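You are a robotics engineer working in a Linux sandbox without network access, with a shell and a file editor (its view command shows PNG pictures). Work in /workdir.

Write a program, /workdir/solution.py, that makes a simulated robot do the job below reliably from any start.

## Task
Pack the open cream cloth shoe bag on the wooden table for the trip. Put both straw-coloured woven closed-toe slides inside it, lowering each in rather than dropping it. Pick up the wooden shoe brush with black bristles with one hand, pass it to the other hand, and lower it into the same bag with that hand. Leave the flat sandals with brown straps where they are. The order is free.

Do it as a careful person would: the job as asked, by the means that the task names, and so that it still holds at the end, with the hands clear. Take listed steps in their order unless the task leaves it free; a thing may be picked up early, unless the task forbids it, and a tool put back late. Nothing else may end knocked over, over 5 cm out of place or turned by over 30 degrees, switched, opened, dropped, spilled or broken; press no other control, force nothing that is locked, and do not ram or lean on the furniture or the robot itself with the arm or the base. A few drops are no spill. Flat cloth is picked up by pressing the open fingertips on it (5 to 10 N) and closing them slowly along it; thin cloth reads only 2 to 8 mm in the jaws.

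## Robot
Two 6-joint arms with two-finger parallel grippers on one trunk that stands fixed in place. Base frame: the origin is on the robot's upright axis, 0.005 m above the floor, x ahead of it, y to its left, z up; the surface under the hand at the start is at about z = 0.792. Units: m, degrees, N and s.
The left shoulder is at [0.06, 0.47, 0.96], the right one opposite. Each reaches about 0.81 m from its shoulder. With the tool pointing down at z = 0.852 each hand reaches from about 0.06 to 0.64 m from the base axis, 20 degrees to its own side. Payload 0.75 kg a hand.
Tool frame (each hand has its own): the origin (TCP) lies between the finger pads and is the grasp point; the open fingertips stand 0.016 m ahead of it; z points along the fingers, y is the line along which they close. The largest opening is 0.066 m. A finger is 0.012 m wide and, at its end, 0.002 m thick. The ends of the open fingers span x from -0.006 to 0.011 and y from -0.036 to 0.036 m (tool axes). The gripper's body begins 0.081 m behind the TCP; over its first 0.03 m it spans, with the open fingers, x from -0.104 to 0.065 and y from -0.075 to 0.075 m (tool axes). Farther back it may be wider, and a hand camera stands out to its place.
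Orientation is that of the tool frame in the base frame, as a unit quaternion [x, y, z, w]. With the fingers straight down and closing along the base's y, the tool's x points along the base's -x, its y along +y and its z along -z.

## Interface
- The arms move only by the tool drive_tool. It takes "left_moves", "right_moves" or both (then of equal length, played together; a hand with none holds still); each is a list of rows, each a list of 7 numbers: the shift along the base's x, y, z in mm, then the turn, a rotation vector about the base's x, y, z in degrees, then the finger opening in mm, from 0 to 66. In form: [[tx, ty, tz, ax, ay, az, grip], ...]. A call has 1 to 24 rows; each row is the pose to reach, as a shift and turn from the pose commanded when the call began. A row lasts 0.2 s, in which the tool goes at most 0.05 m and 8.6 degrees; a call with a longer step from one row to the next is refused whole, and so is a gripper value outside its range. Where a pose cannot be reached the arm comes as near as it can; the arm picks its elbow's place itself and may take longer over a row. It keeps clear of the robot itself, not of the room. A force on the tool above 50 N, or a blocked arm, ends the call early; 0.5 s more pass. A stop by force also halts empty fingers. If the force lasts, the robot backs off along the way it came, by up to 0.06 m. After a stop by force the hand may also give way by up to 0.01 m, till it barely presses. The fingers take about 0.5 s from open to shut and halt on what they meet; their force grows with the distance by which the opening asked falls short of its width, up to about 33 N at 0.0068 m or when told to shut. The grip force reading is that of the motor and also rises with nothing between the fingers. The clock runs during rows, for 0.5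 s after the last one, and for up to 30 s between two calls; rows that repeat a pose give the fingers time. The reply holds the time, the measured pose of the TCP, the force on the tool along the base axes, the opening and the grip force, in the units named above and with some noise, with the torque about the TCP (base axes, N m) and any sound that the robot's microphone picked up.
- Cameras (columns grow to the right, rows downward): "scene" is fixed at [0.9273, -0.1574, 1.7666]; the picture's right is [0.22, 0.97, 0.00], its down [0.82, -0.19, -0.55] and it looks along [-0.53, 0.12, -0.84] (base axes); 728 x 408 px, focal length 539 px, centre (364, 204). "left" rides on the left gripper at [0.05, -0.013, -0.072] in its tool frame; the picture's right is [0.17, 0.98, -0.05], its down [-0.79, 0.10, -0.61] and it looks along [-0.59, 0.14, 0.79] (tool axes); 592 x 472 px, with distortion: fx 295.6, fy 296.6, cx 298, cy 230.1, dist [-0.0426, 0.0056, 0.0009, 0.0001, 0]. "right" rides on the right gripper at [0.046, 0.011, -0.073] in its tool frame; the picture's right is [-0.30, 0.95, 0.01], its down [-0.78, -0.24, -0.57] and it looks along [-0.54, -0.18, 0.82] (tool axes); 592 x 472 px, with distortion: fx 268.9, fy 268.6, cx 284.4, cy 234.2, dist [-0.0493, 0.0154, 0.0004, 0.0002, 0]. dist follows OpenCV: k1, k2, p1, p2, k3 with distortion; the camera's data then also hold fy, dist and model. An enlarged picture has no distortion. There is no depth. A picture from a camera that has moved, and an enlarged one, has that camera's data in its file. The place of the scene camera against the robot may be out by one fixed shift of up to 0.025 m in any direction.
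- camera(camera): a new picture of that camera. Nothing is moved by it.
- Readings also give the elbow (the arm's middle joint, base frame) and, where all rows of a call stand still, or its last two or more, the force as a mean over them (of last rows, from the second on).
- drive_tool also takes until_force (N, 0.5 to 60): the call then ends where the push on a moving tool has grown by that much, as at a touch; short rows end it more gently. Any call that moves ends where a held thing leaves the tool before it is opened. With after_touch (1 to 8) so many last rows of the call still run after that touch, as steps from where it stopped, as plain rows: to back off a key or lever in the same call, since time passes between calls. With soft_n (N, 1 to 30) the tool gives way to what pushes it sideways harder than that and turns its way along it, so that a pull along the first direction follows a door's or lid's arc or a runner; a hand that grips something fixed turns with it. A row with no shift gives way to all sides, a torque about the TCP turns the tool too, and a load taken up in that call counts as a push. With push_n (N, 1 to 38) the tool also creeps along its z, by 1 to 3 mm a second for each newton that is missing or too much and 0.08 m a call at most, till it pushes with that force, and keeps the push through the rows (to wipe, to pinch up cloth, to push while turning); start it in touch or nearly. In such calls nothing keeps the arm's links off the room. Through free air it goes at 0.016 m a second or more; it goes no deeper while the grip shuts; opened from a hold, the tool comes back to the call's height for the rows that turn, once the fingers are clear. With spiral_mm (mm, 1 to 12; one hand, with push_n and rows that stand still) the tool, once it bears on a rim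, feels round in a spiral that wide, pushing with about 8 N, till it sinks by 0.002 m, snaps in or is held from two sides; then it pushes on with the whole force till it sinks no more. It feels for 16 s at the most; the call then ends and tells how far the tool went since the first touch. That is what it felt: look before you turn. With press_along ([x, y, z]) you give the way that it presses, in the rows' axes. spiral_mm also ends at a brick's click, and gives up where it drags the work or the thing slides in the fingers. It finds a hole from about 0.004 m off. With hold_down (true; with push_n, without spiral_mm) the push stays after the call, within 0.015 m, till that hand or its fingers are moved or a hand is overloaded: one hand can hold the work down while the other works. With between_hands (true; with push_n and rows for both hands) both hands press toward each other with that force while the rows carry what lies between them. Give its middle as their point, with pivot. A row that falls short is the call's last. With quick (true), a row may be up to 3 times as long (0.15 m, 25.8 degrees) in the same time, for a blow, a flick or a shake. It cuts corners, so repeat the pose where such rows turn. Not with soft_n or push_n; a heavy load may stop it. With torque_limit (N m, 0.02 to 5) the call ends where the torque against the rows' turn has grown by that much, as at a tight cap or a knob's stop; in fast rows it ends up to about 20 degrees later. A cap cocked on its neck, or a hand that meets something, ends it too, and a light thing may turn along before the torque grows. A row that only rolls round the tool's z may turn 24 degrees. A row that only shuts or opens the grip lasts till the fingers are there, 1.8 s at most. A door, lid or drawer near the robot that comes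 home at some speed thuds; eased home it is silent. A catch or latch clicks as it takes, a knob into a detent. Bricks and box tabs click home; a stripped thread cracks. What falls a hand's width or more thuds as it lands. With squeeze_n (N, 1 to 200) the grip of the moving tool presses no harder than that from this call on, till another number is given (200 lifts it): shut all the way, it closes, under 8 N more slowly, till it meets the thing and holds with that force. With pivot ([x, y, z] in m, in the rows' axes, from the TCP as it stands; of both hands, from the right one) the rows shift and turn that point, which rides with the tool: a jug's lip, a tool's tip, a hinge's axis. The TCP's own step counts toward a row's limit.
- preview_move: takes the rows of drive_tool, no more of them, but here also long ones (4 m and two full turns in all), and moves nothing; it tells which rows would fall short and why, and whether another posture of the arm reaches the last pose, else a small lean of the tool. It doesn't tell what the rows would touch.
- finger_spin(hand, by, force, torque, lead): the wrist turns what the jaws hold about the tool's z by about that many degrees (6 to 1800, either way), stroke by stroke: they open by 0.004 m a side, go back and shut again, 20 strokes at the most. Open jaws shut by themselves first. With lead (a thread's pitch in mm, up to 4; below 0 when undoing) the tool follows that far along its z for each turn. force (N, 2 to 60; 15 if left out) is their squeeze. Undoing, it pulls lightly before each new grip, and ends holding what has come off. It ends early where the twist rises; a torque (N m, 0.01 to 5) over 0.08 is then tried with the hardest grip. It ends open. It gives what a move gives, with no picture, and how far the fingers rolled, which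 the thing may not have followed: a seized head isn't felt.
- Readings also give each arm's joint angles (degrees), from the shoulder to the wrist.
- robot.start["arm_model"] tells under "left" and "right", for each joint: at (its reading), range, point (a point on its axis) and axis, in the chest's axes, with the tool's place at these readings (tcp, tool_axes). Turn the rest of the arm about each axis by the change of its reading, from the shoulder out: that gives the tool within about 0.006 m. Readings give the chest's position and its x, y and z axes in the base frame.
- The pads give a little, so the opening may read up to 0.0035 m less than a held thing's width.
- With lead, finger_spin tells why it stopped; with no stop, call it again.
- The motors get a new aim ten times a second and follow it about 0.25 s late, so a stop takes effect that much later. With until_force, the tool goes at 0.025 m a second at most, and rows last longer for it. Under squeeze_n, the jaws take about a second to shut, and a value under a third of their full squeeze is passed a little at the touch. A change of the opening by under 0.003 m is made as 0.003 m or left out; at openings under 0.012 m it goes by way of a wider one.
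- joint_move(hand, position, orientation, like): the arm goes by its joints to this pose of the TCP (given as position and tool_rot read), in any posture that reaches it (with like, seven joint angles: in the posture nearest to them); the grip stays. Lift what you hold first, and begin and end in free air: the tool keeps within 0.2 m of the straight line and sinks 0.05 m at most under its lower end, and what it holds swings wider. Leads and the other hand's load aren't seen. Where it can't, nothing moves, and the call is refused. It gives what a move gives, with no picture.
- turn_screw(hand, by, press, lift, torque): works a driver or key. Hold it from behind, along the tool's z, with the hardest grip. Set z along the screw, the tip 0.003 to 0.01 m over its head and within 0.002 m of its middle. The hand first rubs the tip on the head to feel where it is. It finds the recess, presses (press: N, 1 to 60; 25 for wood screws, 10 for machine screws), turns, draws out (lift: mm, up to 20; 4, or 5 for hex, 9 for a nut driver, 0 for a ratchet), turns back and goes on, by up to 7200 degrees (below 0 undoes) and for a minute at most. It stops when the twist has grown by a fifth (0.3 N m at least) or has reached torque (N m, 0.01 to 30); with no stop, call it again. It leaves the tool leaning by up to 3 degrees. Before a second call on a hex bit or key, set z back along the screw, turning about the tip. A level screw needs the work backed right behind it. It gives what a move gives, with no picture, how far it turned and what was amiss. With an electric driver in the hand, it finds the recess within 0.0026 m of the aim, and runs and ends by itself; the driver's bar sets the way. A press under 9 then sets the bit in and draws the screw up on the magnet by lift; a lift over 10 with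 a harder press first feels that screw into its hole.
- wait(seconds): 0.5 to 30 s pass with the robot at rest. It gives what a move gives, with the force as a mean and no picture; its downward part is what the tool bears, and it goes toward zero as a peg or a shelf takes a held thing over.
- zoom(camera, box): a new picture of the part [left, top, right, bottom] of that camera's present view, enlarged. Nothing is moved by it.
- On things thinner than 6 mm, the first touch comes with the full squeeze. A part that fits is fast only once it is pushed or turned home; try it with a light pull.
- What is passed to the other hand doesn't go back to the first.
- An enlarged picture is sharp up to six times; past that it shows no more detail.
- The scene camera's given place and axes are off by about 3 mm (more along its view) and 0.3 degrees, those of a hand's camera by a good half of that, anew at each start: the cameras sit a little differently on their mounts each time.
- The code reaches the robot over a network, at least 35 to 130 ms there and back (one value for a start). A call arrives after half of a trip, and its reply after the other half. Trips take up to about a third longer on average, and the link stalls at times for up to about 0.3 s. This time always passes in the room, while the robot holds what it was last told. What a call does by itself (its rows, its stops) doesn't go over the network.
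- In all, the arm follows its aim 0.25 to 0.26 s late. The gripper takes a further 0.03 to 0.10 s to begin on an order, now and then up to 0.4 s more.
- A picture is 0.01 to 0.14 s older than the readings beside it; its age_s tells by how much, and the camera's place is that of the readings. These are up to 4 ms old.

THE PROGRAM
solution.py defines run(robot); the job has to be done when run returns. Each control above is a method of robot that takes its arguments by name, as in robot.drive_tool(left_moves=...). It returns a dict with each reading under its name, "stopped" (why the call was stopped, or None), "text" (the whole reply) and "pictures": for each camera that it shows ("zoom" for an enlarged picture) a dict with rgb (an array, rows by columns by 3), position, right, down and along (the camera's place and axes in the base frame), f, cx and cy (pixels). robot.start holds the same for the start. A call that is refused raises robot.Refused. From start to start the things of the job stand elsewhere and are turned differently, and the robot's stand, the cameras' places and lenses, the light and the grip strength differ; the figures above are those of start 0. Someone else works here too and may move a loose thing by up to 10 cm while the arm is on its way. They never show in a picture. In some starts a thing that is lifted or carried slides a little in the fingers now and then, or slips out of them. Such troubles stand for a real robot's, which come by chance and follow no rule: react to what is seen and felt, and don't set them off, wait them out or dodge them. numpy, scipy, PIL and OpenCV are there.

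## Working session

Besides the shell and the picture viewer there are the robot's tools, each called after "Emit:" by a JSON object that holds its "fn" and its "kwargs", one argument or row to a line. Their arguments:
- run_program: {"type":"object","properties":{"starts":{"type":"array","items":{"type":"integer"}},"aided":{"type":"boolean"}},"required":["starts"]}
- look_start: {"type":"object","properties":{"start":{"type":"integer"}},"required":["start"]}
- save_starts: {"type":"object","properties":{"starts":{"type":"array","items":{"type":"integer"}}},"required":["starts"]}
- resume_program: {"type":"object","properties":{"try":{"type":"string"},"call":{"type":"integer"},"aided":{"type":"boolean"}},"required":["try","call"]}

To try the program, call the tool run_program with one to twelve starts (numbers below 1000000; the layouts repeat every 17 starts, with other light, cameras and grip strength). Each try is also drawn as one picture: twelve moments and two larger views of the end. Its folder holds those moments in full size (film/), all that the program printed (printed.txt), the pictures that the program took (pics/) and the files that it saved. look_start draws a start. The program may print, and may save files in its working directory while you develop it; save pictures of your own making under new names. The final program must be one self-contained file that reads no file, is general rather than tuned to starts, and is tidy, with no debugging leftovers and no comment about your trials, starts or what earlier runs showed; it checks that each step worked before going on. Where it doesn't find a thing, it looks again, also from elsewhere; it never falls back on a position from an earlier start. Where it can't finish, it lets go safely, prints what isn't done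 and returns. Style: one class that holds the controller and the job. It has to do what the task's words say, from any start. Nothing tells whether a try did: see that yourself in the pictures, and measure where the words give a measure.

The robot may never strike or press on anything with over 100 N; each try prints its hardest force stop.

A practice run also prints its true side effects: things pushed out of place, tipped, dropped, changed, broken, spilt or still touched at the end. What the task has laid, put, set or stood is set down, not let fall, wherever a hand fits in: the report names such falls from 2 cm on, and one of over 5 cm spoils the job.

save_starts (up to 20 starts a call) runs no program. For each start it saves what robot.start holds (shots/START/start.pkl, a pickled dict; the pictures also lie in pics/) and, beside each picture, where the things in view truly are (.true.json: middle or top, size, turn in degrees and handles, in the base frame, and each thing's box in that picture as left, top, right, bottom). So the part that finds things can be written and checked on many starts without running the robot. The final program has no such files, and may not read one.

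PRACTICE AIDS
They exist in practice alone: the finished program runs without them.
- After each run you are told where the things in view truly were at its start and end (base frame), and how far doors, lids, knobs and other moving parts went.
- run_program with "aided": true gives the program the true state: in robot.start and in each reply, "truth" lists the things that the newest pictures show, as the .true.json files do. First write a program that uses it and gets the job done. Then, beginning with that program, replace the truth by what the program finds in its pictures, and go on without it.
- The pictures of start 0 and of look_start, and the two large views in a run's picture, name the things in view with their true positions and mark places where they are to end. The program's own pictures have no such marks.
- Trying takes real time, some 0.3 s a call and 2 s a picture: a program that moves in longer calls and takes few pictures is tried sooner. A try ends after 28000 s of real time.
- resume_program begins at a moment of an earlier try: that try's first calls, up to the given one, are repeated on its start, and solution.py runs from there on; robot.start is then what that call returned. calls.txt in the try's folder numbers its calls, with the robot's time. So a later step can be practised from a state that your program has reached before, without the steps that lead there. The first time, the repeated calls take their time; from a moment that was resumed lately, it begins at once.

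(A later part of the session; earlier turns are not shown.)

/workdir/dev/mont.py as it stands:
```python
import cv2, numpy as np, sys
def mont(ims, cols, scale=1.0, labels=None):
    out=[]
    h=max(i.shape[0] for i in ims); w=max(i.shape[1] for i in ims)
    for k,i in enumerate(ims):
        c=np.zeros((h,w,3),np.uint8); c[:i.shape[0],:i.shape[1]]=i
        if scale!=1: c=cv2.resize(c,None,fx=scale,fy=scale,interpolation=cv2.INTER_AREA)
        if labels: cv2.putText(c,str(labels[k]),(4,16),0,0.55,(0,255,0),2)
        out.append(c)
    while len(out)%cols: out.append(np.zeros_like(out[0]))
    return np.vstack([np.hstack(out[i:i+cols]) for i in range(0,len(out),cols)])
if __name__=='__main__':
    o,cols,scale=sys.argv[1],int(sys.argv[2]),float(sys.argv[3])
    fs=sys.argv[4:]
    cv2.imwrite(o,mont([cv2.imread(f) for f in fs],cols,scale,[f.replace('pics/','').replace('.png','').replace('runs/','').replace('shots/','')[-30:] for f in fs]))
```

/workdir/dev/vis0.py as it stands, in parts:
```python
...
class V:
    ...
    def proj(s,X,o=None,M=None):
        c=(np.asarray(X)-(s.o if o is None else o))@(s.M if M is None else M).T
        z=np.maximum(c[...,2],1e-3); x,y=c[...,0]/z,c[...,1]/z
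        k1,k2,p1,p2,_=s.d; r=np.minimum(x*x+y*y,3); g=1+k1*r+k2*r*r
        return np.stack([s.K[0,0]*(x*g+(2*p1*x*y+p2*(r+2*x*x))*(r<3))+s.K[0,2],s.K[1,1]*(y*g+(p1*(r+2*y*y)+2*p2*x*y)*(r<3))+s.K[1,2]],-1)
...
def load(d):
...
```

Emit:
{"fn": "run_program", "kwargs": {
  "starts": [0,1,2,6,8,9,10,11,12,13,15,16],
  "aided": true
}}

```text
start 0: the program ran to its end; ended at 46 s after 32 calls; force stops 0; side effects: slide l lies mostly off the cloth; slide r lies mostly off the cloth; shoe brush lies mostly off the cloth; picture: runs/009_start0/film.png
truly, at the start (base frame, m): left woven slide middle [0.367, -0.362, 0.822], turned -48.0 degrees; shoe bag middle [0.671, -0.094, 0.827]; right woven slide middle [0.407, 0.032, 0.822], turned 152.0 degrees; shoe brush middle [0.558, 0.292, 0.813], turned 75.0 degrees
truly, at the end (base frame, m): left woven slide middle [0.367, -0.362, 0.822], turned -48.0 degrees; shoe bag middle [0.671, -0.094, 0.827]; right woven slide middle [0.407, 0.032, 0.822], turned 152.0 degrees; shoe brush middle [0.558, 0.292, 0.813], turned 75.0 degrees; travel bottle cap middle [0.721, 0.386, 0.898], turned -104.0 degrees; travel bottle middle [0.721, 0.386, 0.847], turned -104.0 degrees
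truly, parts that move: wash case lid turns from 0 (shut) to 110 (open) degrees: -0 at the start, -0 to -0 on the way, -0 at the end

start 1: the program ran to its end; ended at 42 s after 32 calls; force stops 0; side effects: slide l lies mostly off the cloth; slide r lies mostly off the cloth; shoe brush lies mostly off the cloth; picture: runs/009_start1/film.png
truly, at the start (base frame, m): left woven slide middle [0.316, -0.109, 0.77], turned -33.0 degrees; shoe bag middle [0.569, -0.05, 0.771]; right woven slide middle [0.32, 0.059, 0.77], turned 170.0 degrees; shoe brush middle [0.497, 0.3, 0.758], turned -152.0 degrees
truly, at the end (base frame, m): left woven slide middle [0.316, -0.109, 0.77], turned -33.0 degrees; shoe bag middle [0.569, -0.05, 0.771]; right woven slide middle [0.32, 0.059, 0.77], turned 170.0 degrees; shoe brush middle [0.497, 0.3, 0.758], turned -152.0 degrees; left sandal plait middle [0.524, -0.375, 0.751], its own corners [[0.52, -0.431, 0.75], [0.536, -0.43, 0.75], [0.532, -0.375, 0.75], [0.515, -0.376, 0.75]], 77% lying open
truly, parts that move: wash case lid turns from 0 (shut) to 110 (open) degrees: -0 at the start, -0 to -0 on the way, -0 at the end

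start 2: the program ran to its end; ended at 36 s after 30 calls; force stops 0; side effects: slide l lies mostly off the cloth; slide r lies mostly off the cloth; shoe brush lies mostly off the cloth; picture: runs/009_start2/film.png
truly, at the start (base frame, m): left woven slide middle [0.428, -0.164, 0.747], turned -60.0 degrees; shoe bag middle [0.622, -0.063, 0.751]; right woven slide middle [0.335, 0.173, 0.747], turned 57.0 degrees; shoe brush middle [0.534, 0.323, 0.739], turned -7.0 degrees; lid middle [0.644, 0.473, 0.854], turned -127.0 degrees; deodorant can middle [0.644, 0.473, 0.791], turned -127.0 degrees
truly, at the end (base frame, m): left woven slide middle [0.428, -0.164, 0.747], turned -60.0 degrees; shoe bag middle [0.622, -0.063, 0.751]; right woven slide middle [0.335, 0.173, 0.747], turned 57.0 degrees; shoe brush middle [0.534, 0.323, 0.739], turned -7.0 degrees; deodorant can middle [0.644, 0.473, 0.791], turned -127.0 degrees; lid middle [0.644, 0.473, 0.854], turned -127.0 degrees
truly, parts that move: wash case lid turns from 0 (shut) to 110 (open) degrees: -0 at the start, -0 to -0 on the way, -0 at the end

start 6: the program ran to its end; ended at 36 s after 30 calls; force stops 0; side effects: slide l lies mostly off the cloth; slide r lies mostly off the cloth; shoe brush lies mostly off the cloth; picture: runs/009_start6/film.png
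truly, at the start (base frame, m): left woven slide middle [0.388, -0.499, 0.844], turned 82.0 degrees; shoe bag middle [0.659, -0.367, 0.85]; right woven slide middle [0.319, -0.122, 0.844], turned 81.0 degrees; shoe brush middle [0.533, 0.053, 0.834], turned 166.0 degrees
truly, at the end (base frame, m): left woven slide middle [0.386, -0.568, 0.844], turned 80.0 degrees; shoe bag middle [0.659, -0.367, 0.85]; right woven slide middle [0.319, -0.122, 0.844], turned 81.0 degrees; shoe brush middle [0.533, 0.053, 0.834], turned 166.0 degrees; face water bottle middle [0.745, 0.189, 0.904], turned 45.0 degrees; face water bottle cap middle [0.745, 0.189, 0.991], turned 45.0 degrees
truly, parts that move: wash case lid turns from 0 (shut) to 110 (open) degrees: -0 at the start, -0 to -0 on the way, -0 at the end

start 8: the program ran to its end; ended at 40 s after 30 calls; force stops 0; side effects: slide l lies mostly off the cloth; slide r lies mostly off the cloth; shoe brush lies mostly off the cloth; picture: runs/009_start8/film.png
truly, at the start (base frame, m): left woven slide middle [0.431, -0.422, 0.837], turned -78.0 degrees; shoe bag middle [0.724, -0.156, 0.841]; right woven slide middle [0.44, -0.124, 0.837], turned -103.0 degrees; shoe brush middle [0.597, 0.23, 0.827], turned 59.0 degrees
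truly, at the end (base frame, m): left woven slide middle [0.431, -0.422, 0.837], turned -78.0 degrees; shoe bag middle [0.724, -0.156, 0.841]; right woven slide middle [0.44, -0.124, 0.837], turned -103.0 degrees; shoe brush middle [0.597, 0.23, 0.827], turned 59.0 degrees; trinket box lid middle [0.607, 0.481, 0.889], turned 159.0 degrees; trinket box middle [0.607, 0.481, 0.84], turned 159.0 degrees
truly, parts that move: wash case lid turns from 0 (shut) to 110 (open) degrees: -0 at the start, -0 to -0 on the way, -0 at the end

start 9: the program ran to its end; ended at 35 s after 30 calls; force stops 0; side effects: slide l lies mostly off the cloth; slide r lies mostly off the cloth; shoe brush lies mostly off the cloth; picture: runs/009_start9/film.png
truly, at the start (base frame, m): left woven slide middle [0.45, -0.285, 0.821], turned 5.0 degrees; shoe bag middle [0.695, -0.122, 0.825]; right woven slide middle [0.444, 0.172, 0.821], turned -79.0 degrees; shoe brush middle [0.657, 0.212, 0.809], turned 26.0 degrees
truly, at the end (base frame, m): left woven slide middle [0.45, -0.285, 0.821], turned 5.0 degrees; shoe bag middle [0.695, -0.122, 0.825]; right woven slide middle [0.395, 0.121, 0.821], turned -80.0 degrees; shoe brush middle [0.657, 0.212, 0.809], turned 26.0 degrees; trinket box lid middle [0.71, 0.463, 0.871], turned -100.0 degrees; trinket box middle [0.71, 0.463, 0.823], turned -100.0 degrees
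truly, parts that move: wash case lid turns from 0 (shut) to 110 (open) degrees: -0 at the start, -0 to -0 on the way, -0 at the end

start 10: the program ran to its end; ended at 40 s after 30 calls; force stops 0; side effects: slide l lies mostly off the cloth; slide r lies mostly off the cloth; shoe brush lies mostly off the cloth; picture: runs/009_start10/film.png
truly, at the start (base frame, m): left woven slide middle [0.33, -0.329, 0.763], turned 93.0 degrees; shoe bag middle [0.596, -0.085, 0.768]; right woven slide middle [0.336, 0.225, 0.763], turned -99.0 degrees; shoe brush middle [0.542, 0.28, 0.754], turned 79.0 degrees
truly, at the end (base frame, m): left woven slide middle [0.33, -0.329, 0.763], turned 93.0 degrees; shoe bag middle [0.596, -0.085, 0.768]; right woven slide middle [0.336, 0.225, 0.763], turned -99.0 degrees; shoe brush middle [0.542, 0.28, 0.754], turned 79.0 degrees; face water bottle middle [0.665, 0.415, 0.817], turned 34.0 degrees; face water bottle cap middle [0.665, 0.415, 0.896], turned 34.0 degrees; box of gauze pads middle [0.329, -0.618, 0.786], turned -177.0 degrees; left sandal plait middle [0.516, -0.403, 0.748], its own corners [[0.507, -0.459, 0.746], [0.523, -0.459, 0.746], [0.524, -0.404, 0.746], [0.508, -0.404, 0.746]], 77% lying open
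truly, parts that move: wash case lid turns from 0 (shut) to 110 (open) degrees: -0 at the start, -0 to -0 on the way, -0 at the end

start 11: the program ran to its end; ended at 43 s after 32 calls; force stops 0; side effects: slide l lies mostly off the cloth; slide r lies mostly off the cloth; shoe brush lies mostly off the cloth; picture: runs/009_start11/film.png
truly, at the start (base frame, m): left woven slide middle [0.394, -0.445, 0.838], turned -102.0 degrees; shoe bag middle [0.678, -0.135, 0.843]; right woven slide middle [0.402, -0.045, 0.838], turned 147.0 degrees; shoe brush middle [0.682, 0.268, 0.828], turned 47.0 degrees
truly, at the end (base frame, m): left woven slide middle [0.394, -0.445, 0.838], turned -102.0 degrees; shoe bag middle [0.678, -0.135, 0.843]; right woven slide middle [0.402, -0.045, 0.838], turned 147.0 degrees; shoe brush middle [0.682, 0.268, 0.828], turned 47.0 degrees; trinket box lid middle [0.638, 0.488, 0.89], turned -154.0 degrees; trinket box middle [0.638, 0.488, 0.841], turned -154.0 degrees
truly, parts that move: wash case lid turns from 0 (shut) to 110 (open) degrees: -0 at the start, -0 to -0 on the way, -0 at the end

start 12: the program ran to its end; ended at 46 s after 32 calls; force stops 0; side effects: slide l lies mostly off the cloth; slide r lies mostly off the cloth; shoe brush lies mostly off the cloth; picture: runs/009_start12/film.png
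truly, at the start (base frame, m): left woven slide middle [0.378, -0.248, 0.832], turned 84.0 degrees; shoe bag middle [0.637, -0.119, 0.834]; right woven slide middle [0.337, 0.09, 0.832], turned 140.0 degrees; shoe brush middle [0.549, 0.322, 0.821], turned 89.0 degrees
truly, at the end (base frame, m): left woven slide middle [0.378, -0.248, 0.832], turned 84.0 degrees; shoe bag middle [0.637, -0.119, 0.834]; right woven slide middle [0.337, 0.09, 0.832], turned 140.0 degrees; shoe brush middle [0.549, 0.322, 0.821], turned 89.0 degrees; box of gauze pads middle [0.733, 0.467, 0.854], turned -78.0 degrees
truly, parts that move: wash case lid turns from 0 (shut) to 110 (open) degrees: -0 at the start, -0 to -0 on the way, -0 at the end

start 13: the program ran to its end; ended at 37 s after 30 calls; force stops 0; side effects: slide l lies mostly off the cloth; slide r lies mostly off the cloth; shoe brush lies mostly off the cloth; picture: runs/009_start13/film.png
truly, at the start (base frame, m): left woven slide middle [0.286, -0.295, 0.734], turned -94.0 degrees; shoe bag middle [0.532, -0.128, 0.738]; right woven slide middle [0.263, -0.006, 0.734], turned -95.0 degrees; shoe brush middle [0.417, 0.255, 0.726], turned 3.0 degrees; left sandal plait middle [0.462, -0.437, 0.718], its own corners [[0.454, -0.491, 0.717], [0.47, -0.491, 0.717], [0.47, -0.438, 0.717], [0.454, -0.438, 0.717]], 77% lying open; left sandal outer strap middle [0.525, -0.455, 0.719], its own corners [[0.563, -0.476, 0.727], [0.566, -0.468, 0.727], [0.486, -0.433, 0.716], [0.483, -0.441, 0.716]], 100% lying open; wash case lid middle [0.734, -0.228, 0.793], turned to -0.0 degrees (shut 0.0, open 110.0); left braided sandal middle [0.501, -0.466, 0.718], turned 0.0 degrees; shampoo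 bottle flip lid middle [0.521, 0.439, 0.892], turned to -0.0 degrees (shut 0.0, open 150.0); left sandal inner strap middle [0.523, -0.486, 0.729], its own corners [[0.565, -0.487, 0.727], [0.564, -0.479, 0.727], [0.484, -0.485, 0.716], [0.485, -0.493, 0.716]], 100% lying open; lid middle [0.622, 0.353, 0.79], turned -163.0 degrees
truly, at the end (base frame, m): left woven slide middle [0.286, -0.295, 0.734], turned -94.0 degrees; shoe bag middle [0.532, -0.128, 0.738]; right woven slide middle [0.263, -0.006, 0.734], turned -95.0 degrees; shoe brush middle [0.417, 0.255, 0.726], turned 3.0 degrees; shampoo bottle middle [0.521, 0.439, 0.797], turned -170.0 degrees; shampoo bottle flip lid middle [0.521, 0.439, 0.892], turned to -0.0 degrees (shut 0.0, open 150.0); lid middle [0.622, 0.353, 0.79], turned -163.0 degrees; pill bottle middle [0.622, 0.353, 0.751], turned -163.0 degrees; left sandal plait middle [0.462, -0.437, 0.718], its own corners [[0.454, -0.491, 0.717], [0.47, -0.491, 0.717], [0.47, -0.438, 0.717], [0.454, -0.438, 0.717]], 77% lying open; left braided sandal middle [0.501, -0.466, 0.718], turned 0.0 degrees; left sandal outer strap middle [0.525, -0.455, 0.719], its own corners [[0.563, -0.476, 0.727], [0.566, -0.468, 0.727], [0.486, -0.433, 0.716], [0.483, -0.441, 0.716]], 100% lying open
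truly, parts that move: wash case lid turns from 0 (shut) to 110 (open) degrees: -0 at the start, -0 to -0 on the way, -0 at the end; shampoo bottle flip lid turns from 0 (shut) to 150 (open) degrees: -0 at the start, -0 to -0 on the way, -0 at the end

start 15: the program ran to its end; ended at 48 s after 32 calls; force stops 0; side effects: slide l lies mostly off the cloth; slide r lies mostly off the cloth; shoe brush lies mostly off the cloth; picture: runs/009_start15/film.png
truly, at the start (base frame, m): left woven slide middle [0.297, -0.325, 0.82], turned -94.0 degrees; shoe bag middle [0.677, -0.18, 0.822]; right woven slide middle [0.403, -0.014, 0.82], turned -127.0 degrees; shoe brush middle [0.596, 0.25, 0.807], turned 146.0 degrees
truly, at the end (base frame, m): left woven slide middle [0.356, -0.295, 0.82], turned -95.0 degrees; shoe bag middle [0.677, -0.18, 0.822]; right woven slide middle [0.403, -0.014, 0.82], turned -127.0 degrees; shoe brush middle [0.596, 0.25, 0.807], turned 146.0 degrees; trinket box lid middle [0.776, 0.392, 0.867], turned -160.0 degrees; trinket box middle [0.776, 0.392, 0.82], turned -160.0 degrees
truly, parts that move: wash case lid turns from 0 (shut) to 110 (open) degrees: -0 at the start, -0 to -0 on the way, -0 at the end

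start 16: the program ran to its end; ended at 40 s after 30 calls; force stops 0; side effects: slide l lies mostly off the cloth; slide r lies mostly off the cloth; shoe brush lies mostly off the cloth; picture: runs/009_start16/film.png
truly, at the start (base frame, m): left woven slide middle [0.453, -0.184, 0.833], turned 93.0 degrees; shoe bag middle [0.709, -0.13, 0.836]; right woven slide middle [0.333, -0.043, 0.833], turned 84.0 degrees; shoe brush middle [0.592, 0.24, 0.822], turned 67.0 degrees
truly, at the end (base frame, m): left woven slide middle [0.453, -0.184, 0.833], turned 93.0 degrees; shoe bag middle [0.709, -0.13, 0.836]; right woven slide middle [0.333, -0.043, 0.833], turned 84.0 degrees; shoe brush middle [0.592, 0.24, 0.822], turned 67.0 degrees; trinket box lid middle [0.573, 0.454, 0.883], turned 4.0 degrees; trinket box middle [0.573, 0.454, 0.834], turned 4.0 degrees
truly, parts that move: wash case lid turns from 0 (shut) to 110 (open) degrees: -0 at the start, -0 to -0 on the way, -0 at the end
```

```bash
cd /workdir; cat > dev/a4.py <<'E'
from vis0 import *
from mont import mont
import glob,os
def feat(v,z):
    X,Y=np.meshgrid(np.arange(.25,.55,.01),np.arange(-.6,.5,.01))
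    u=v.proj(np.stack([X,Y,np.full_like(X,z)],-1)).reshape(-1,2).round().astype(int); h,w=v.rgb.shape[:2]
    u=u[(u>=0).all(1)&(u[:,0]<w)&(u[:,1]<h)]
    l=np.log(cv2.GaussianBlur(v.rgb.astype(np.float32),None,1.2)+8)
    f=np.stack([l[...,1],l[...,0]-l[...,1],l[...,1]-l[...,2]],-1)
    s=f[u[:,1],u[:,0]]; s=s[s[:,0]>np.log(55)]
    return f-np.median(s,0),np.median(s,0)
for d in sorted(glob.glob('/workdir/runs/00[89]_*')):
    vs=load(os.path.basename(d)); z=vs[0].T['shoe brush']['foot_top_z'][0]
    v=[v for v in vs if v.name=='scene'][-1]; w=[v for v in vs if v.name=='right' and v.tag=='survey'][-1]
    for k,x in enumerate((v,w)):
        f,m=feat(x,z)
        im=np.clip(np.stack([128-f[...,1]*500,60+f[...,0]*170,60+f[...,2]*500],-1),0,255).astype(np.uint8)
        globals().setdefault('ims',[[],[]])[k].append(im)
cv2.imwrite('/tmp/a.jpg',mont(ims[0],4,0.62)); cv2.imwrite('/tmp/b.jpg',mont([i[:380] for i in ims[1]],4,0.7))
E
cd dev; python3 a4.py
```

```text
(no output)
```

View /tmp/a.jpg

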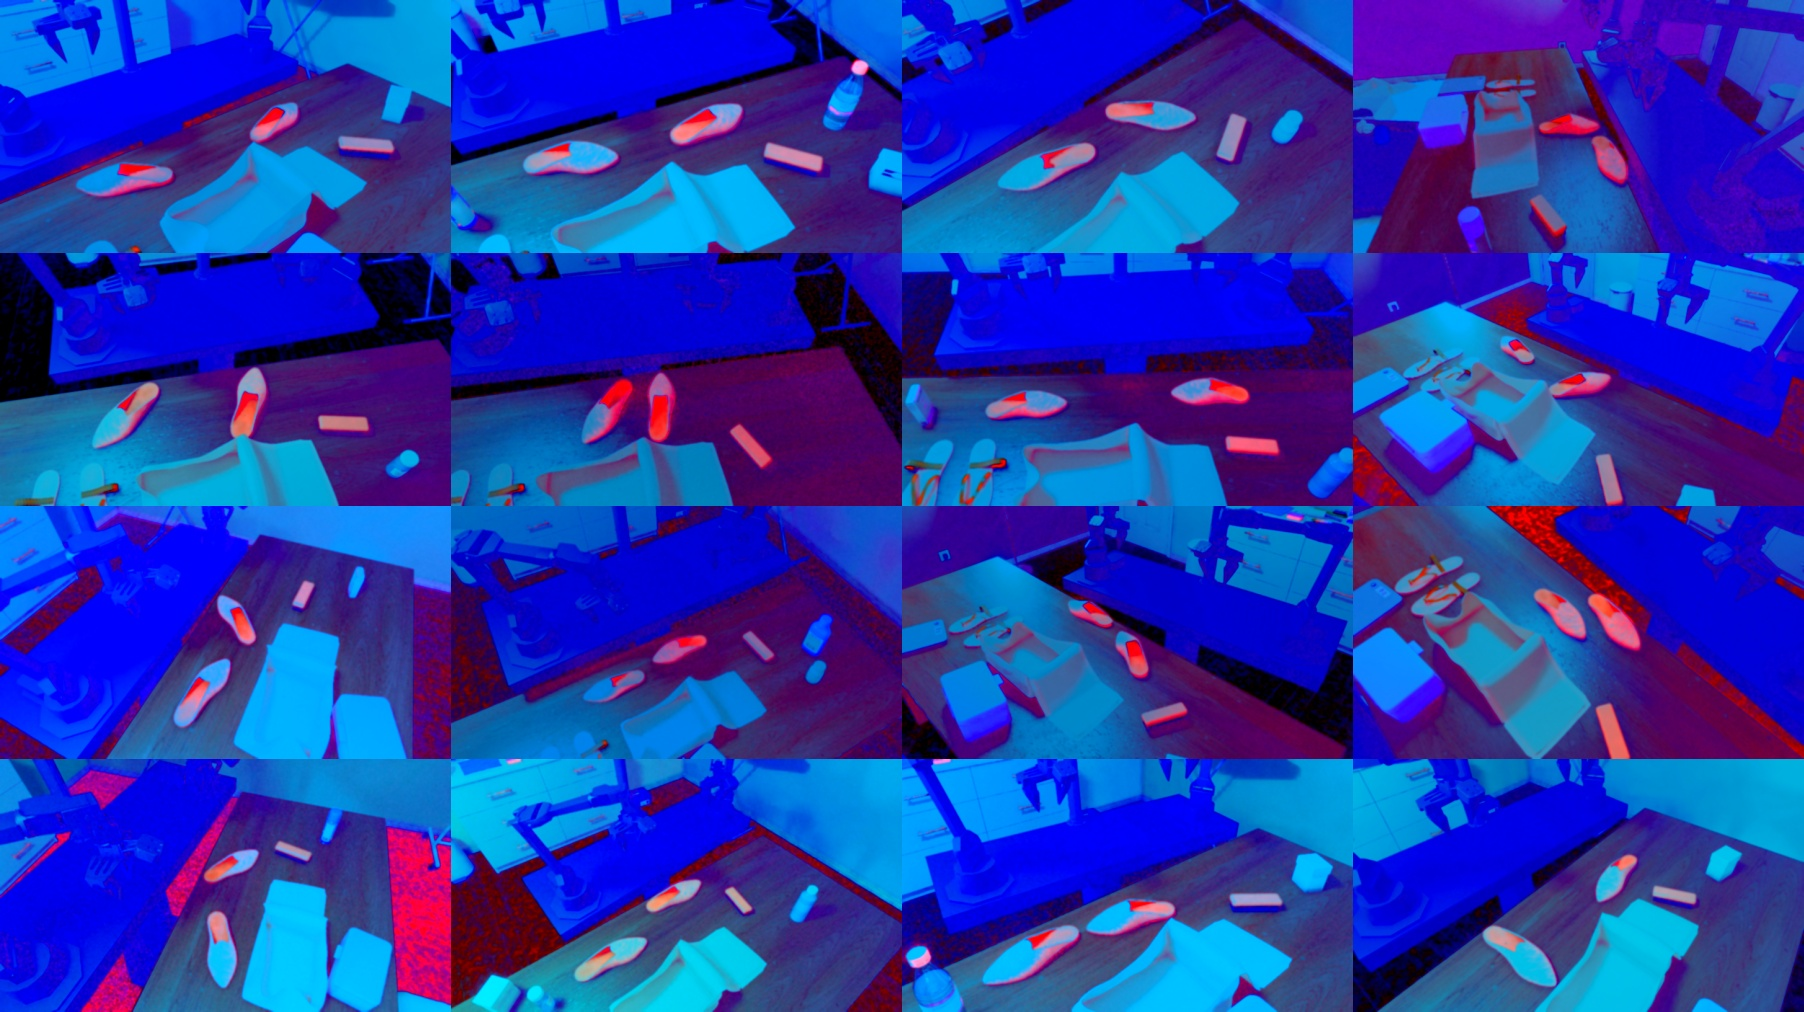

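View /tmp/b.jpg

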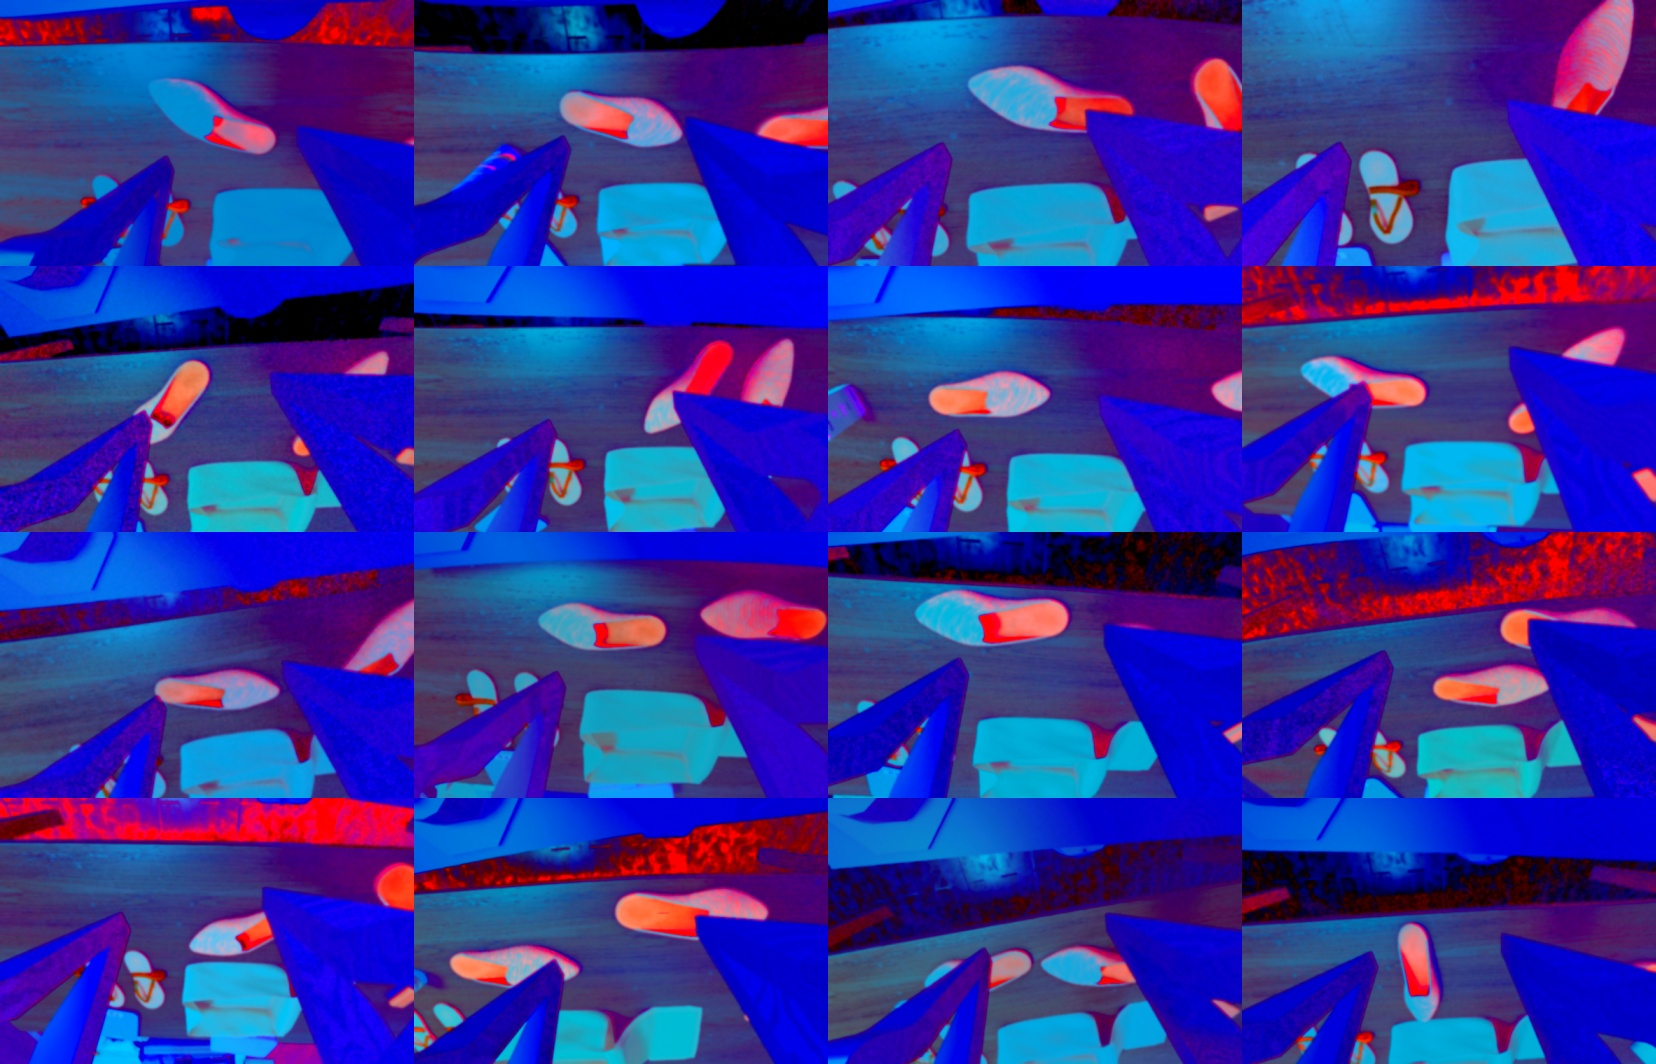

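```bash
cd /workdir; cat > dev/a5.py <<'E'
from vis0 import *
from mont import mont
from scipy.optimize import minimize
vs=[]
for d in('009_start0','009_start12','009_start9','009_start16'):
    a=[v for v in load(d) if v.name in('left','right')]; vs+=[a[2],a[4],a[8],a[10]]
a=[v for v in load('007_start14') if v.name=='right']; vs+=[a[-1],a[-2]]
def mask(v,x):
    m=np.zeros(v.rgb.shape[:2],np.uint8); g=v.rd[v.name+'_finger_gap']/2
    R=Ro.from_quat(v.rd[v.name+'_tool_rot']); p=v.rd[v.name+'_position']
    for s in(-1,1):
        P=[]
        for t in np.linspace(0,1,8):
            for a,b in((-.006,x[0]),(.011,x[1])):
                for c,d in((0,x[2]),(.003,x[3])): P.append([a+(b-a)*t,s*(g+c+(d-c)*t),0.016-0.08*t])
        cv2.fillConvexPoly(m,cv2.convexHull(v.proj(R.apply(P)+p).round().astype(np.int32)),1)
    return m
x=[-.02,.02,0,.04]
ims=[]
for v in vs[::2]+vs[-1:]+vs[1:4:2]:
    im=np.ascontiguousarray((255*(v.rgb[...,::-1]/255)**.6).astype(np.uint8)); cv2.drawContours(im,cv2.findContours(mask(v,x),cv2.RETR_LIST,cv2.CHAIN_APPROX_NONE)[0],-1,(0,255,0),2); ims.append(im)
cv2.imwrite('/tmp/a.jpg',mont(ims,4,0.6))
E
cd dev; python3 a5.py
```

```text
(no output)
```

View /tmp/a.jpg

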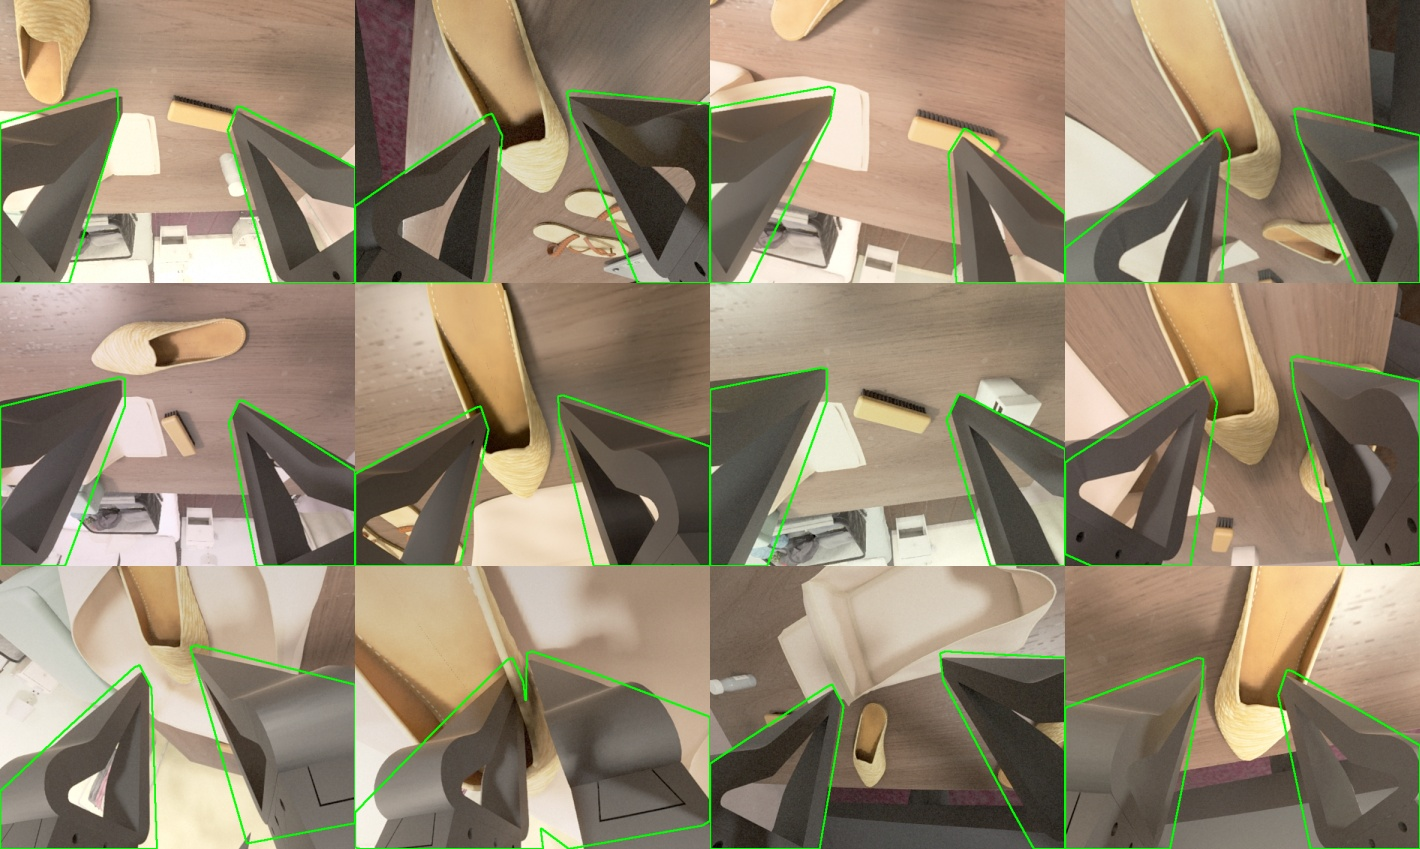

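```bash
cd /workdir; mkdir -p src; cat > src/a_head.py <<'E'
"""Pack both woven slides and the shoe brush into the cloth shoe bag.

The table's wood grain ties every hand picture to the scene picture, which gives the table's height and the
hands' true poses. Outline models of the things are then fitted to the pictures. A slide is pinched by a side
wall and lowered in heel first; the brush goes from the left hand to the right and is laid across the heels.
Lengths are in metres and angles in degrees.
"""
from itertools import product
from types import SimpleNamespace

import cv2
import numpy as np
from scipy.interpolate import PchipInterpolator
from scipy.ndimage import map_coordinates
from scipy.optimize import least_squares
from scipy.spatial.transform import Rotation

E
cat > src/b_views.py <<'E'
UP = np.array([0.0, 0.0, 1.0])
DOWN = Rotation.from_quat([0, 1, 0, 0])
CORNER, FAR_CORNER = np.array([0.05, -0.9]), np.array([1.0, 0.75])  # the part of the table that is mapped
GRAIN_CELL, CELL = 0.0015, 0.005


# ---------------------------------------------------------------- geometry and cameras

def turn(axis, angle):
    return Rotation.from_euler(axis, angle, degrees=True)


def spin(vector):
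    return Rotation.from_rotvec(vector, degrees=True)


def wrap(angle):
    return (angle + 180) % 360 - 180


def heading(vector):
    return np.degrees(np.arctan2(vector[1], vector[0]))


def plane(z, cell=CELL):
    """The points of the map's grid at height z."""
    x, y = np.meshgrid(*(np.arange(a, b, cell) for a, b in zip(CORNER, FAR_CORNER)), indexing="ij")
    return np.stack([x, y, np.full_like(x, z)], -1)


def make_view(picture, tcp=None):
    """A picture with its camera. Errors of the camera's pose turn about the TCP, if it rides on a hand."""
    eye = np.array(picture["position"], float)
    axes = Rotation.from_matrix([picture["right"], picture["down"], picture["along"]]).as_matrix()
    lens = np.array([[picture["f"], 0, picture["cx"]], [0, picture.get("fy", picture["f"]), picture["cy"]], [0, 0, 1]])
    return SimpleNamespace(
        rgb=picture["rgb"], lens=lens, dist=np.array(picture.get("dist", np.zeros(5)), float),
        eye=eye, axes=axes, given=(eye, axes), pivot=eye if tcp is None else tcp, error=np.zeros(6),
        clear=np.ones(picture["rgb"].shape[:2], np.uint8))


def correct(view, error):
    """Move the camera off its given pose by a rotation vector and a shift."""
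    rotation = spin(error[:3]).as_matrix()
    view.error = np.array(error)
    view.eye = view.pivot + rotation @ (view.given[0] - view.pivot) + error[3:]
    view.axes = view.given[1] @ rotation.T


def project(view, points):
    local = (points - view.eye) @ view.axes.T
    flat = local[..., :2] / np.maximum(local[..., 2:], 1e-3)
    radius = np.minimum((flat ** 2).sum(-1, keepdims=True), 3)
    return flat * (1 + view.dist[0] * radius + view.dist[1] * radius ** 2) * np.diag(view.lens)[:2] + view.lens[:2, 2]


def sight(view, points):
    """Lines of sight to the points, in the camera's axes."""
    return (points - view.eye) @ view.axes.T


def land(view, lines, z):
    """Where lines of sight meet the height z."""
    rays = lines @ view.axes
    return view.eye + rays * (z - view.eye[2]) / rays[..., 2:]


def read(view, image, pixels):
    """The image's values at the pixels; NaN outside the picture and behind the fingers."""
    at = [pixels[..., 1], pixels[..., 0]]
    return np.where(map_coordinates(view.clear, at, order=0), map_coordinates(image, at, np.float32, order=1), np.nan)


def fill_hull(mask, pixels, value=1):
    cv2.fillConvexPoly(mask, cv2.convexHull(np.round(pixels).reshape(-1, 2).astype(np.int32)), value)


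def hide_fingers(view, tcp, rotation, gap):
    tip = np.array([[x, y, 0.016] for x in (-0.006, 0.011) for y in (0, 0.003)])
    root = np.array([[x, y, -0.075] for x in (-0.02, 0.021) for y in (0, 0.045)])
    finger = np.linspace(tip, root, 8).reshape(-1, 3) + [0, gap / 2, 0]
    for side in (-1, 1):
        fill_hull(view.clear, project(view, tcp + rotation.apply(finger * [1, side, 1])), 0)
    view.clear = cv2.erode(view.clear, np.ones((13, 13), np.uint8))


def grade_colours(view, table_points, usual=None):
    """Give the view its maps of lightness, redness and straw colour, all counted from the table's own colour."""
    logs = np.log(cv2.GaussianBlur(view.rgb.astype(np.float32), None, 1.0) + 8)
    maps = [logs[..., 1], logs[..., 0] - logs[..., 1], logs[..., 1] - logs[..., 2]]
    samples = np.array([read(view, m, project(view, table_points)) for m in maps]).T
    samples = samples[samples[:, 0] > np.log(35)]
    view.wood = np.median(samples, 0) if len(samples) > 60 else usual
    if view.wood is None:
        view.wood = np.median(np.array(maps)[:, view.clear > 0], 1)
    view.light, view.red, view.yellow = (m - np.float32(w) for m, w in zip(maps, view.wood))
    view.gold = view.yellow + 0.3 * view.light
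    view.bare = ((np.abs(view.gold + 0.02) < 0.13) & (np.abs(view.red + 0.17 * view.light) < 0.075)
                 & (view.light > -0.85) & (view.light < 0.45))


# ---------------------------------------------------------------- calibration on the wood grain

def grain(view, z):
    """The table's grain as seen from above, evened out in contrast, and where it shows."""
    pixels = project(view, plane(z, GRAIN_CELL)).astype(np.float32)
    grey = cv2.cvtColor(view.rgb, cv2.COLOR_RGB2GRAY).astype(np.float32)
    grey = cv2.GaussianBlur(grey, None, view.lens[0, 0] * GRAIN_CELL / max(view.eye[2] - z, 0.05) / 3)
    logs = np.log(cv2.remap(grey, pixels, None, cv2.INTER_LINEAR) + 10)
    detail = cv2.GaussianBlur(logs, None, 0.9) - cv2.GaussianBlur(logs, None, 3.5)
    shows = cv2.remap(cv2.medianBlur(view.bare * view.clear, 7), pixels, None, cv2.INTER_NEAREST)
    shows = cv2.erode(shows * (np.abs(detail) < 0.1), np.ones((7, 7), np.uint8)).astype(np.float32)
    detail *= shows
    contrast = np.sqrt(cv2.GaussianBlur(detail ** 2, None, 8) / (cv2.GaussianBlur(shows, None, 8) + 1e-3))
    return detail / (contrast + 0.003), shows


def match_grain(view, scene, z, search):
    """Pairs of lines of sight, of the view and of the scene camera, to the same spots of grain."""
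    half, span = 20, int(search / GRAIN_CELL)
    pattern, shows = grain(view, z)
    reference, pattern = np.pad(scene.grain, half + span), np.pad(pattern, half)
    cover = cv2.blur(shows, (2 * half + 1,) * 2, borderType=cv2.BORDER_CONSTANT)
    step = max(6, int(np.sqrt((cover > 0.55).sum() / 250)))
    pairs = []
    for i, j in np.argwhere(cover[::step, ::step] > 0.55) * step:
        patch = pattern[i:i + 2 * half + 1, j:j + 2 * half + 1]
        window = reference[i:i + 2 * (half + span) + 1, j:j + 2 * (half + span) + 1]
        score = cv2.matchTemplate(window, patch, cv2.TM_CCORR) / ((patch ** 2).sum() + 50)
        a, b = np.unravel_index(score.argmax(), score.shape)
        if score[a, b] > 0.25 and 0 < min(a, b) and max(a, b) < 2 * span:
            peak = np.array([score[a - 1:a + 2, b], score[a, b - 1:b + 2]])
            fine = (peak[:, 0] - peak[:, 2]) / (2 * (peak[:, 0] + peak[:, 2] - 2 * peak[:, 1]) - 1e-9)
            pairs.append([[i, j], fine + [i + a - span, j + b - span]])
    pairs = np.reshape(pairs, (-1, 2, 2))
    if len(pairs) >= 8:
        agree = cv2.findHomography(pairs[:, 0], pairs[:, 1], cv2.RANSAC, min(2.5, 1 + span / 20))[1]
        pairs = pairs[agree.ravel() > 0]
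    spots = np.concatenate([pairs * GRAIN_CELL + CORNER, np.full((len(pairs), 2, 1), z)], -1)
    return sight(view, spots[:, 0]), sight(scene, spots[:, 1])


def mismatch(view, scene, z):
    """How far the view and the scene camera disagree on their common spots, in millimetres, outliers damped."""
    gaps = (land(view, view.ties[0], z) - land(scene, view.ties[1], z))[:, :2].ravel() * 1000
    return gaps / (1 + gaps ** 2) ** 0.3 / 2


def register(view, scene, z, doubt, search):
    """Correct a hand's view by the grain, given the doubt in its turn and place. Tells whether that worked."""
    expected, doubt = view.error, np.repeat(doubt, 3)

    def residuals(x):
        correct(view, expected + x * doubt)
        return np.r_[mismatch(view, scene, z), x]

    x = np.zeros(6)
    for reach in (search, 0.009):
        view.ties = match_grain(view, scene, z, reach)
        if len(view.ties[0]) < 12:
            break
        x = least_squares(residuals, x, max_nfev=30).x
        correct(view, expected + x * doubt)
    worked = len(view.ties[0]) >= 30 and np.abs(x).max() < 3.5 and np.abs(mismatch(view, scene, z)).mean() < 0.35
    if not worked:
        correct(view, expected)
    return worked


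def calibrate(views, scene, z):
    """Settle the scene camera and the registered views against each other. Returns the table's height."""
    doubt = np.repeat([[0.25, 0.02]] + [[4, 0.003]] * len(views), 3, axis=1)

    def residuals(x):
        for view, error in zip([scene] + views, x[1:].reshape(-1, 6) * doubt):
            correct(view, error)
        return np.concatenate([x[1:]] + [mismatch(view, scene, z + x[0] / 100) for view in views])

    x = least_squares(residuals, np.zeros(1 + doubt.size), max_nfev=25).x
    residuals(x)
    z += x[0] / 100
    scene.grain = grain(scene, z)[0]
    return z


E
cat > dev/build.sh <<'E'
cd /workdir; cat src/*.py > solution.py; cp solution.py dev/sol.py
E
cat > dev/cal1.py <<'E'
import pickle,glob,os,time,sys
from sol import *
def load(d):
    L=pickle.load(open(f'{d}/log.pkl','rb')); out=[]; T={}; rd=None
    for tag,o in L:
        for t in o.get('truth',[]): T[t['name']]=t
        if 'time_s' in o: rd=o
        for n,p in o['pictures'].items():
            if n in('left','right'):
                tcp=np.array(rd[n+'_position']); v=make_view(p,tcp); v.rot=Rotation.from_quat(rd[n+'_tool_rot']); hide_fingers(v,tcp,v.rot,rd[n+'_finger_gap'])
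            else: v=make_view(p)
            v.name=n; v.tag=tag; v.T=dict(T); out.append(v)
    return out
if __name__=='__main__':
  for d in sorted(glob.glob('/workdir/runs/00[89]_*')):
    vs=load(d); zt=vs[0].T['shoe brush']['foot_top_z'][0]; t0=time.time()
    z=min(vs[1].pivot[2],vs[2].pivot[2])-0.3+np.random.choice([-.02,.02])
    P=plane(z,0.01).reshape(-1,3); P=P[(P[:,0]>.25)&(P[:,0]<.55)&(abs(P[:,1])<.55)]
    for v in vs: grade_colours(v,P)
    sc=[v for v in vs if v.name=='scene'][-1]; sc.grain=grain(sc,z)[0]
    hv=[v for v in vs if v.name in('left','right')]
    good=[v for v in hv if v.tag in('','survey') and register(v,sc,z,(4,0.04),0.07)]
    z=calibrate(good,sc,z); z1=z; t1=time.time()-t0; s=''
    for v in hv:
        if v.tag not in('','survey'):
            g=[w for w in good if w.name==v.name][0]; S=np.array([.06,.47 if v.name=='left' else -.47,0])
            correct(v,np.r_[turn('z',heading(v.pivot-S)-heading(g.pivot-S)).apply(g.error[:3]),0,0,0])
            ok=register(v,sc,z,(1.2,0.004),0.025); s+=f' {v.tag[:1]}{len(v.ties[0])}'+('' if ok else '!')
            if ok: good.append(v)
            v.ok=ok
    z=calibrate(good,sc,z)
    for v in vs:
        if v.name in('scene','zoom'): correct(v,sc.error)
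    print(os.path.basename(d),'dz',round((z1-zt)*1000,1),round((z-zt)*1000,1),[len(v.ties[0]) for v in hv if v.tag in('','survey')],s,'shift rms',(np.array([v.error[3:] for v in good]).std(0)*1000).round(1),round(t1,1))
    for v in vs:
        for k in('light','red','yellow','gold','bare','grain'): v.__dict__.pop(k,None)
    pickle.dump((vs,z),open(d+'/cal.pkl','wb'))
E
sh dev/build.sh; cd dev; python3 cal1.py
```

```text
008_start3 dz 0.5 -3.2 [138, 185, 196, 192, 156, 77]  b54 b8! b8! h92 h130 h267 h250 h140 h105 shift rms [2.5 2.5 2.7] 1.7
008_start4 dz -4.3 -0.9 [128, 137, 139, 159, 114, 82]  b72 b7! b10! h102 h63 h218 h260 h128 h105 shift rms [1.4 1.9 0.8] 1.5
008_start5 dz -2.7 -2.2 [99, 207, 222, 232, 132, 75]  b93 b5! b11! h80 h115 h213 h197 h83 h15! shift rms [0.8 1.2 1.2] 1.6
008_start7 dz 4.9 1.8 [158, 7, 11, 80, 22, 28]  b126 b9! b20! h42 h5! h13! h10! h104 h7! shift rms [1.2 1.8 1. ] 1.3
009_start0 dz 1.5 -0.2 [82, 150, 144, 62, 150]  b57 b126 h20! h5! h64 h55 h169 h121 shift rms [1.1 1.4 1.8] 1.3
009_start1 dz 6.8 2.8 [57, 105, 132, 47, 101]  b48 b153 h14! h32 h155 h0! h98 h86 shift rms [2.5 3.3 2.7] 1.3
009_start10 dz -2.4 0.2 [101, 77, 97, 98, 100]  b53 b227 h155 h178 h53 h116 h169 h64 shift rms [1.1 1.9 1.9] 1.3
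009_start11 dz 1.6 5.5 [68, 112, 93, 58, 119]  b2! b170 h81 h68 h261 h263 h12! h6! shift rms [1.6 3.3 1.5] 1.3
009_start12 dz -5.5 0.4 [136, 248, 256, 79, 221]  b130 b237 h99 h155 h304 h29! h230 h145 shift rms [2.  3.6 2. ] 1.3
009_start13 dz 2.3 0.4 [40, 204, 212, 68, 207]  b52 b195 h39 h29! h94 h55 h211 h108 shift rms [2.7 1.6 1.8] 1.3
009_start15 dz -1.0 -0.5 [75, 109, 108, 69, 111]  b2! b181 h17! h35 h264 h72 h72 h51 shift rms [2.9 2.1 1.1] 1.3
009_start16 dz -0.5 -0.8 [60, 96, 73, 88, 89]  b11! b41 h59 h48 h83 h87 h38 h41 shift rms [2.  0.8 0.9] 1.3
009_start2 dz 0.3 -0.6 [121, 232, 213, 66, 219]  b39 b311 h13! h6! h195 h191 h241 h169 shift rms [2.4 1.6 1.5] 1.3
009_start6 dz -1.1 0.1 [118, 207, 230, 187, 96]  b73 b277 h179 h222 h236 h270 h219 h47 shift rms [1.2 2.  2.4] 1.4
009_start8 dz 1.6 -0.8 [150, 205, 147, 116, 127]  b9! b136 h62 h57 h159 h0! h124 h142 shift rms [2.  2.5 1.1] 1.3
009_start9 dz 2.1 2.5 [162, 216, 241, 170, 217]  b143 b263 h137 h77 h45 h72 h249 h106 shift rms [1.4 2.1 1.1] 1.3
```

```bash
cd /workdir; cat > dev/a6.py <<'E'
from cal1 import *
from mont import mont
ims=[]
for d in sorted(glob.glob('/workdir/runs/00[89]_*')):
    vs,z=pickle.load(open(d+'/cal.pkl','rb'))
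    P=plane(z,0.01).reshape(-1,3); P=P[(P[:,0]>.25)&(P[:,0]<.55)&(abs(P[:,1])<.55)]
    if d[-2:] in('t7','11','t2'): print(d[-3:],'\n'.join(str([v.wood.round(2).tolist() for v in vs if v.name==n]) for n in ()) , np.array([v.wood for v in vs if v.name=='left']).T.round(2))
    for v in vs:
        if v.name in('left','right') and len(v.ties[0])<14:
            grade_colours(v,P); im=v.rgb[...,::-1].copy(); m=cv2.medianBlur(v.bare*v.clear,7)>0; im[m,0]=200; ims.append(im)
cv2.imwrite('/tmp/a.jpg',mont(ims[4:28],6,0.5))
E
cd dev; python3 a6.py
```

```text
rt7  [[4.48 4.58 4.66 4.65 4.71 4.98 5.15]
 [0.35 0.33 0.33 0.35 0.33 0.26 0.19]
 [0.12 0.12 0.12 0.13 0.13 0.11 0.11]]
t11  [[4.72 4.88 4.92 4.99 5.02]
 [0.36 0.35 0.33 0.33 0.29]
 [0.17 0.17 0.16 0.16 0.15]]
rt2  [[4.48 4.6  4.65 4.56 4.59 4.46 4.37]
 [0.37 0.37 0.37 0.38 0.36 0.37 0.36]
 [0.27 0.26 0.26 0.27 0.26 0.26 0.26]]
```

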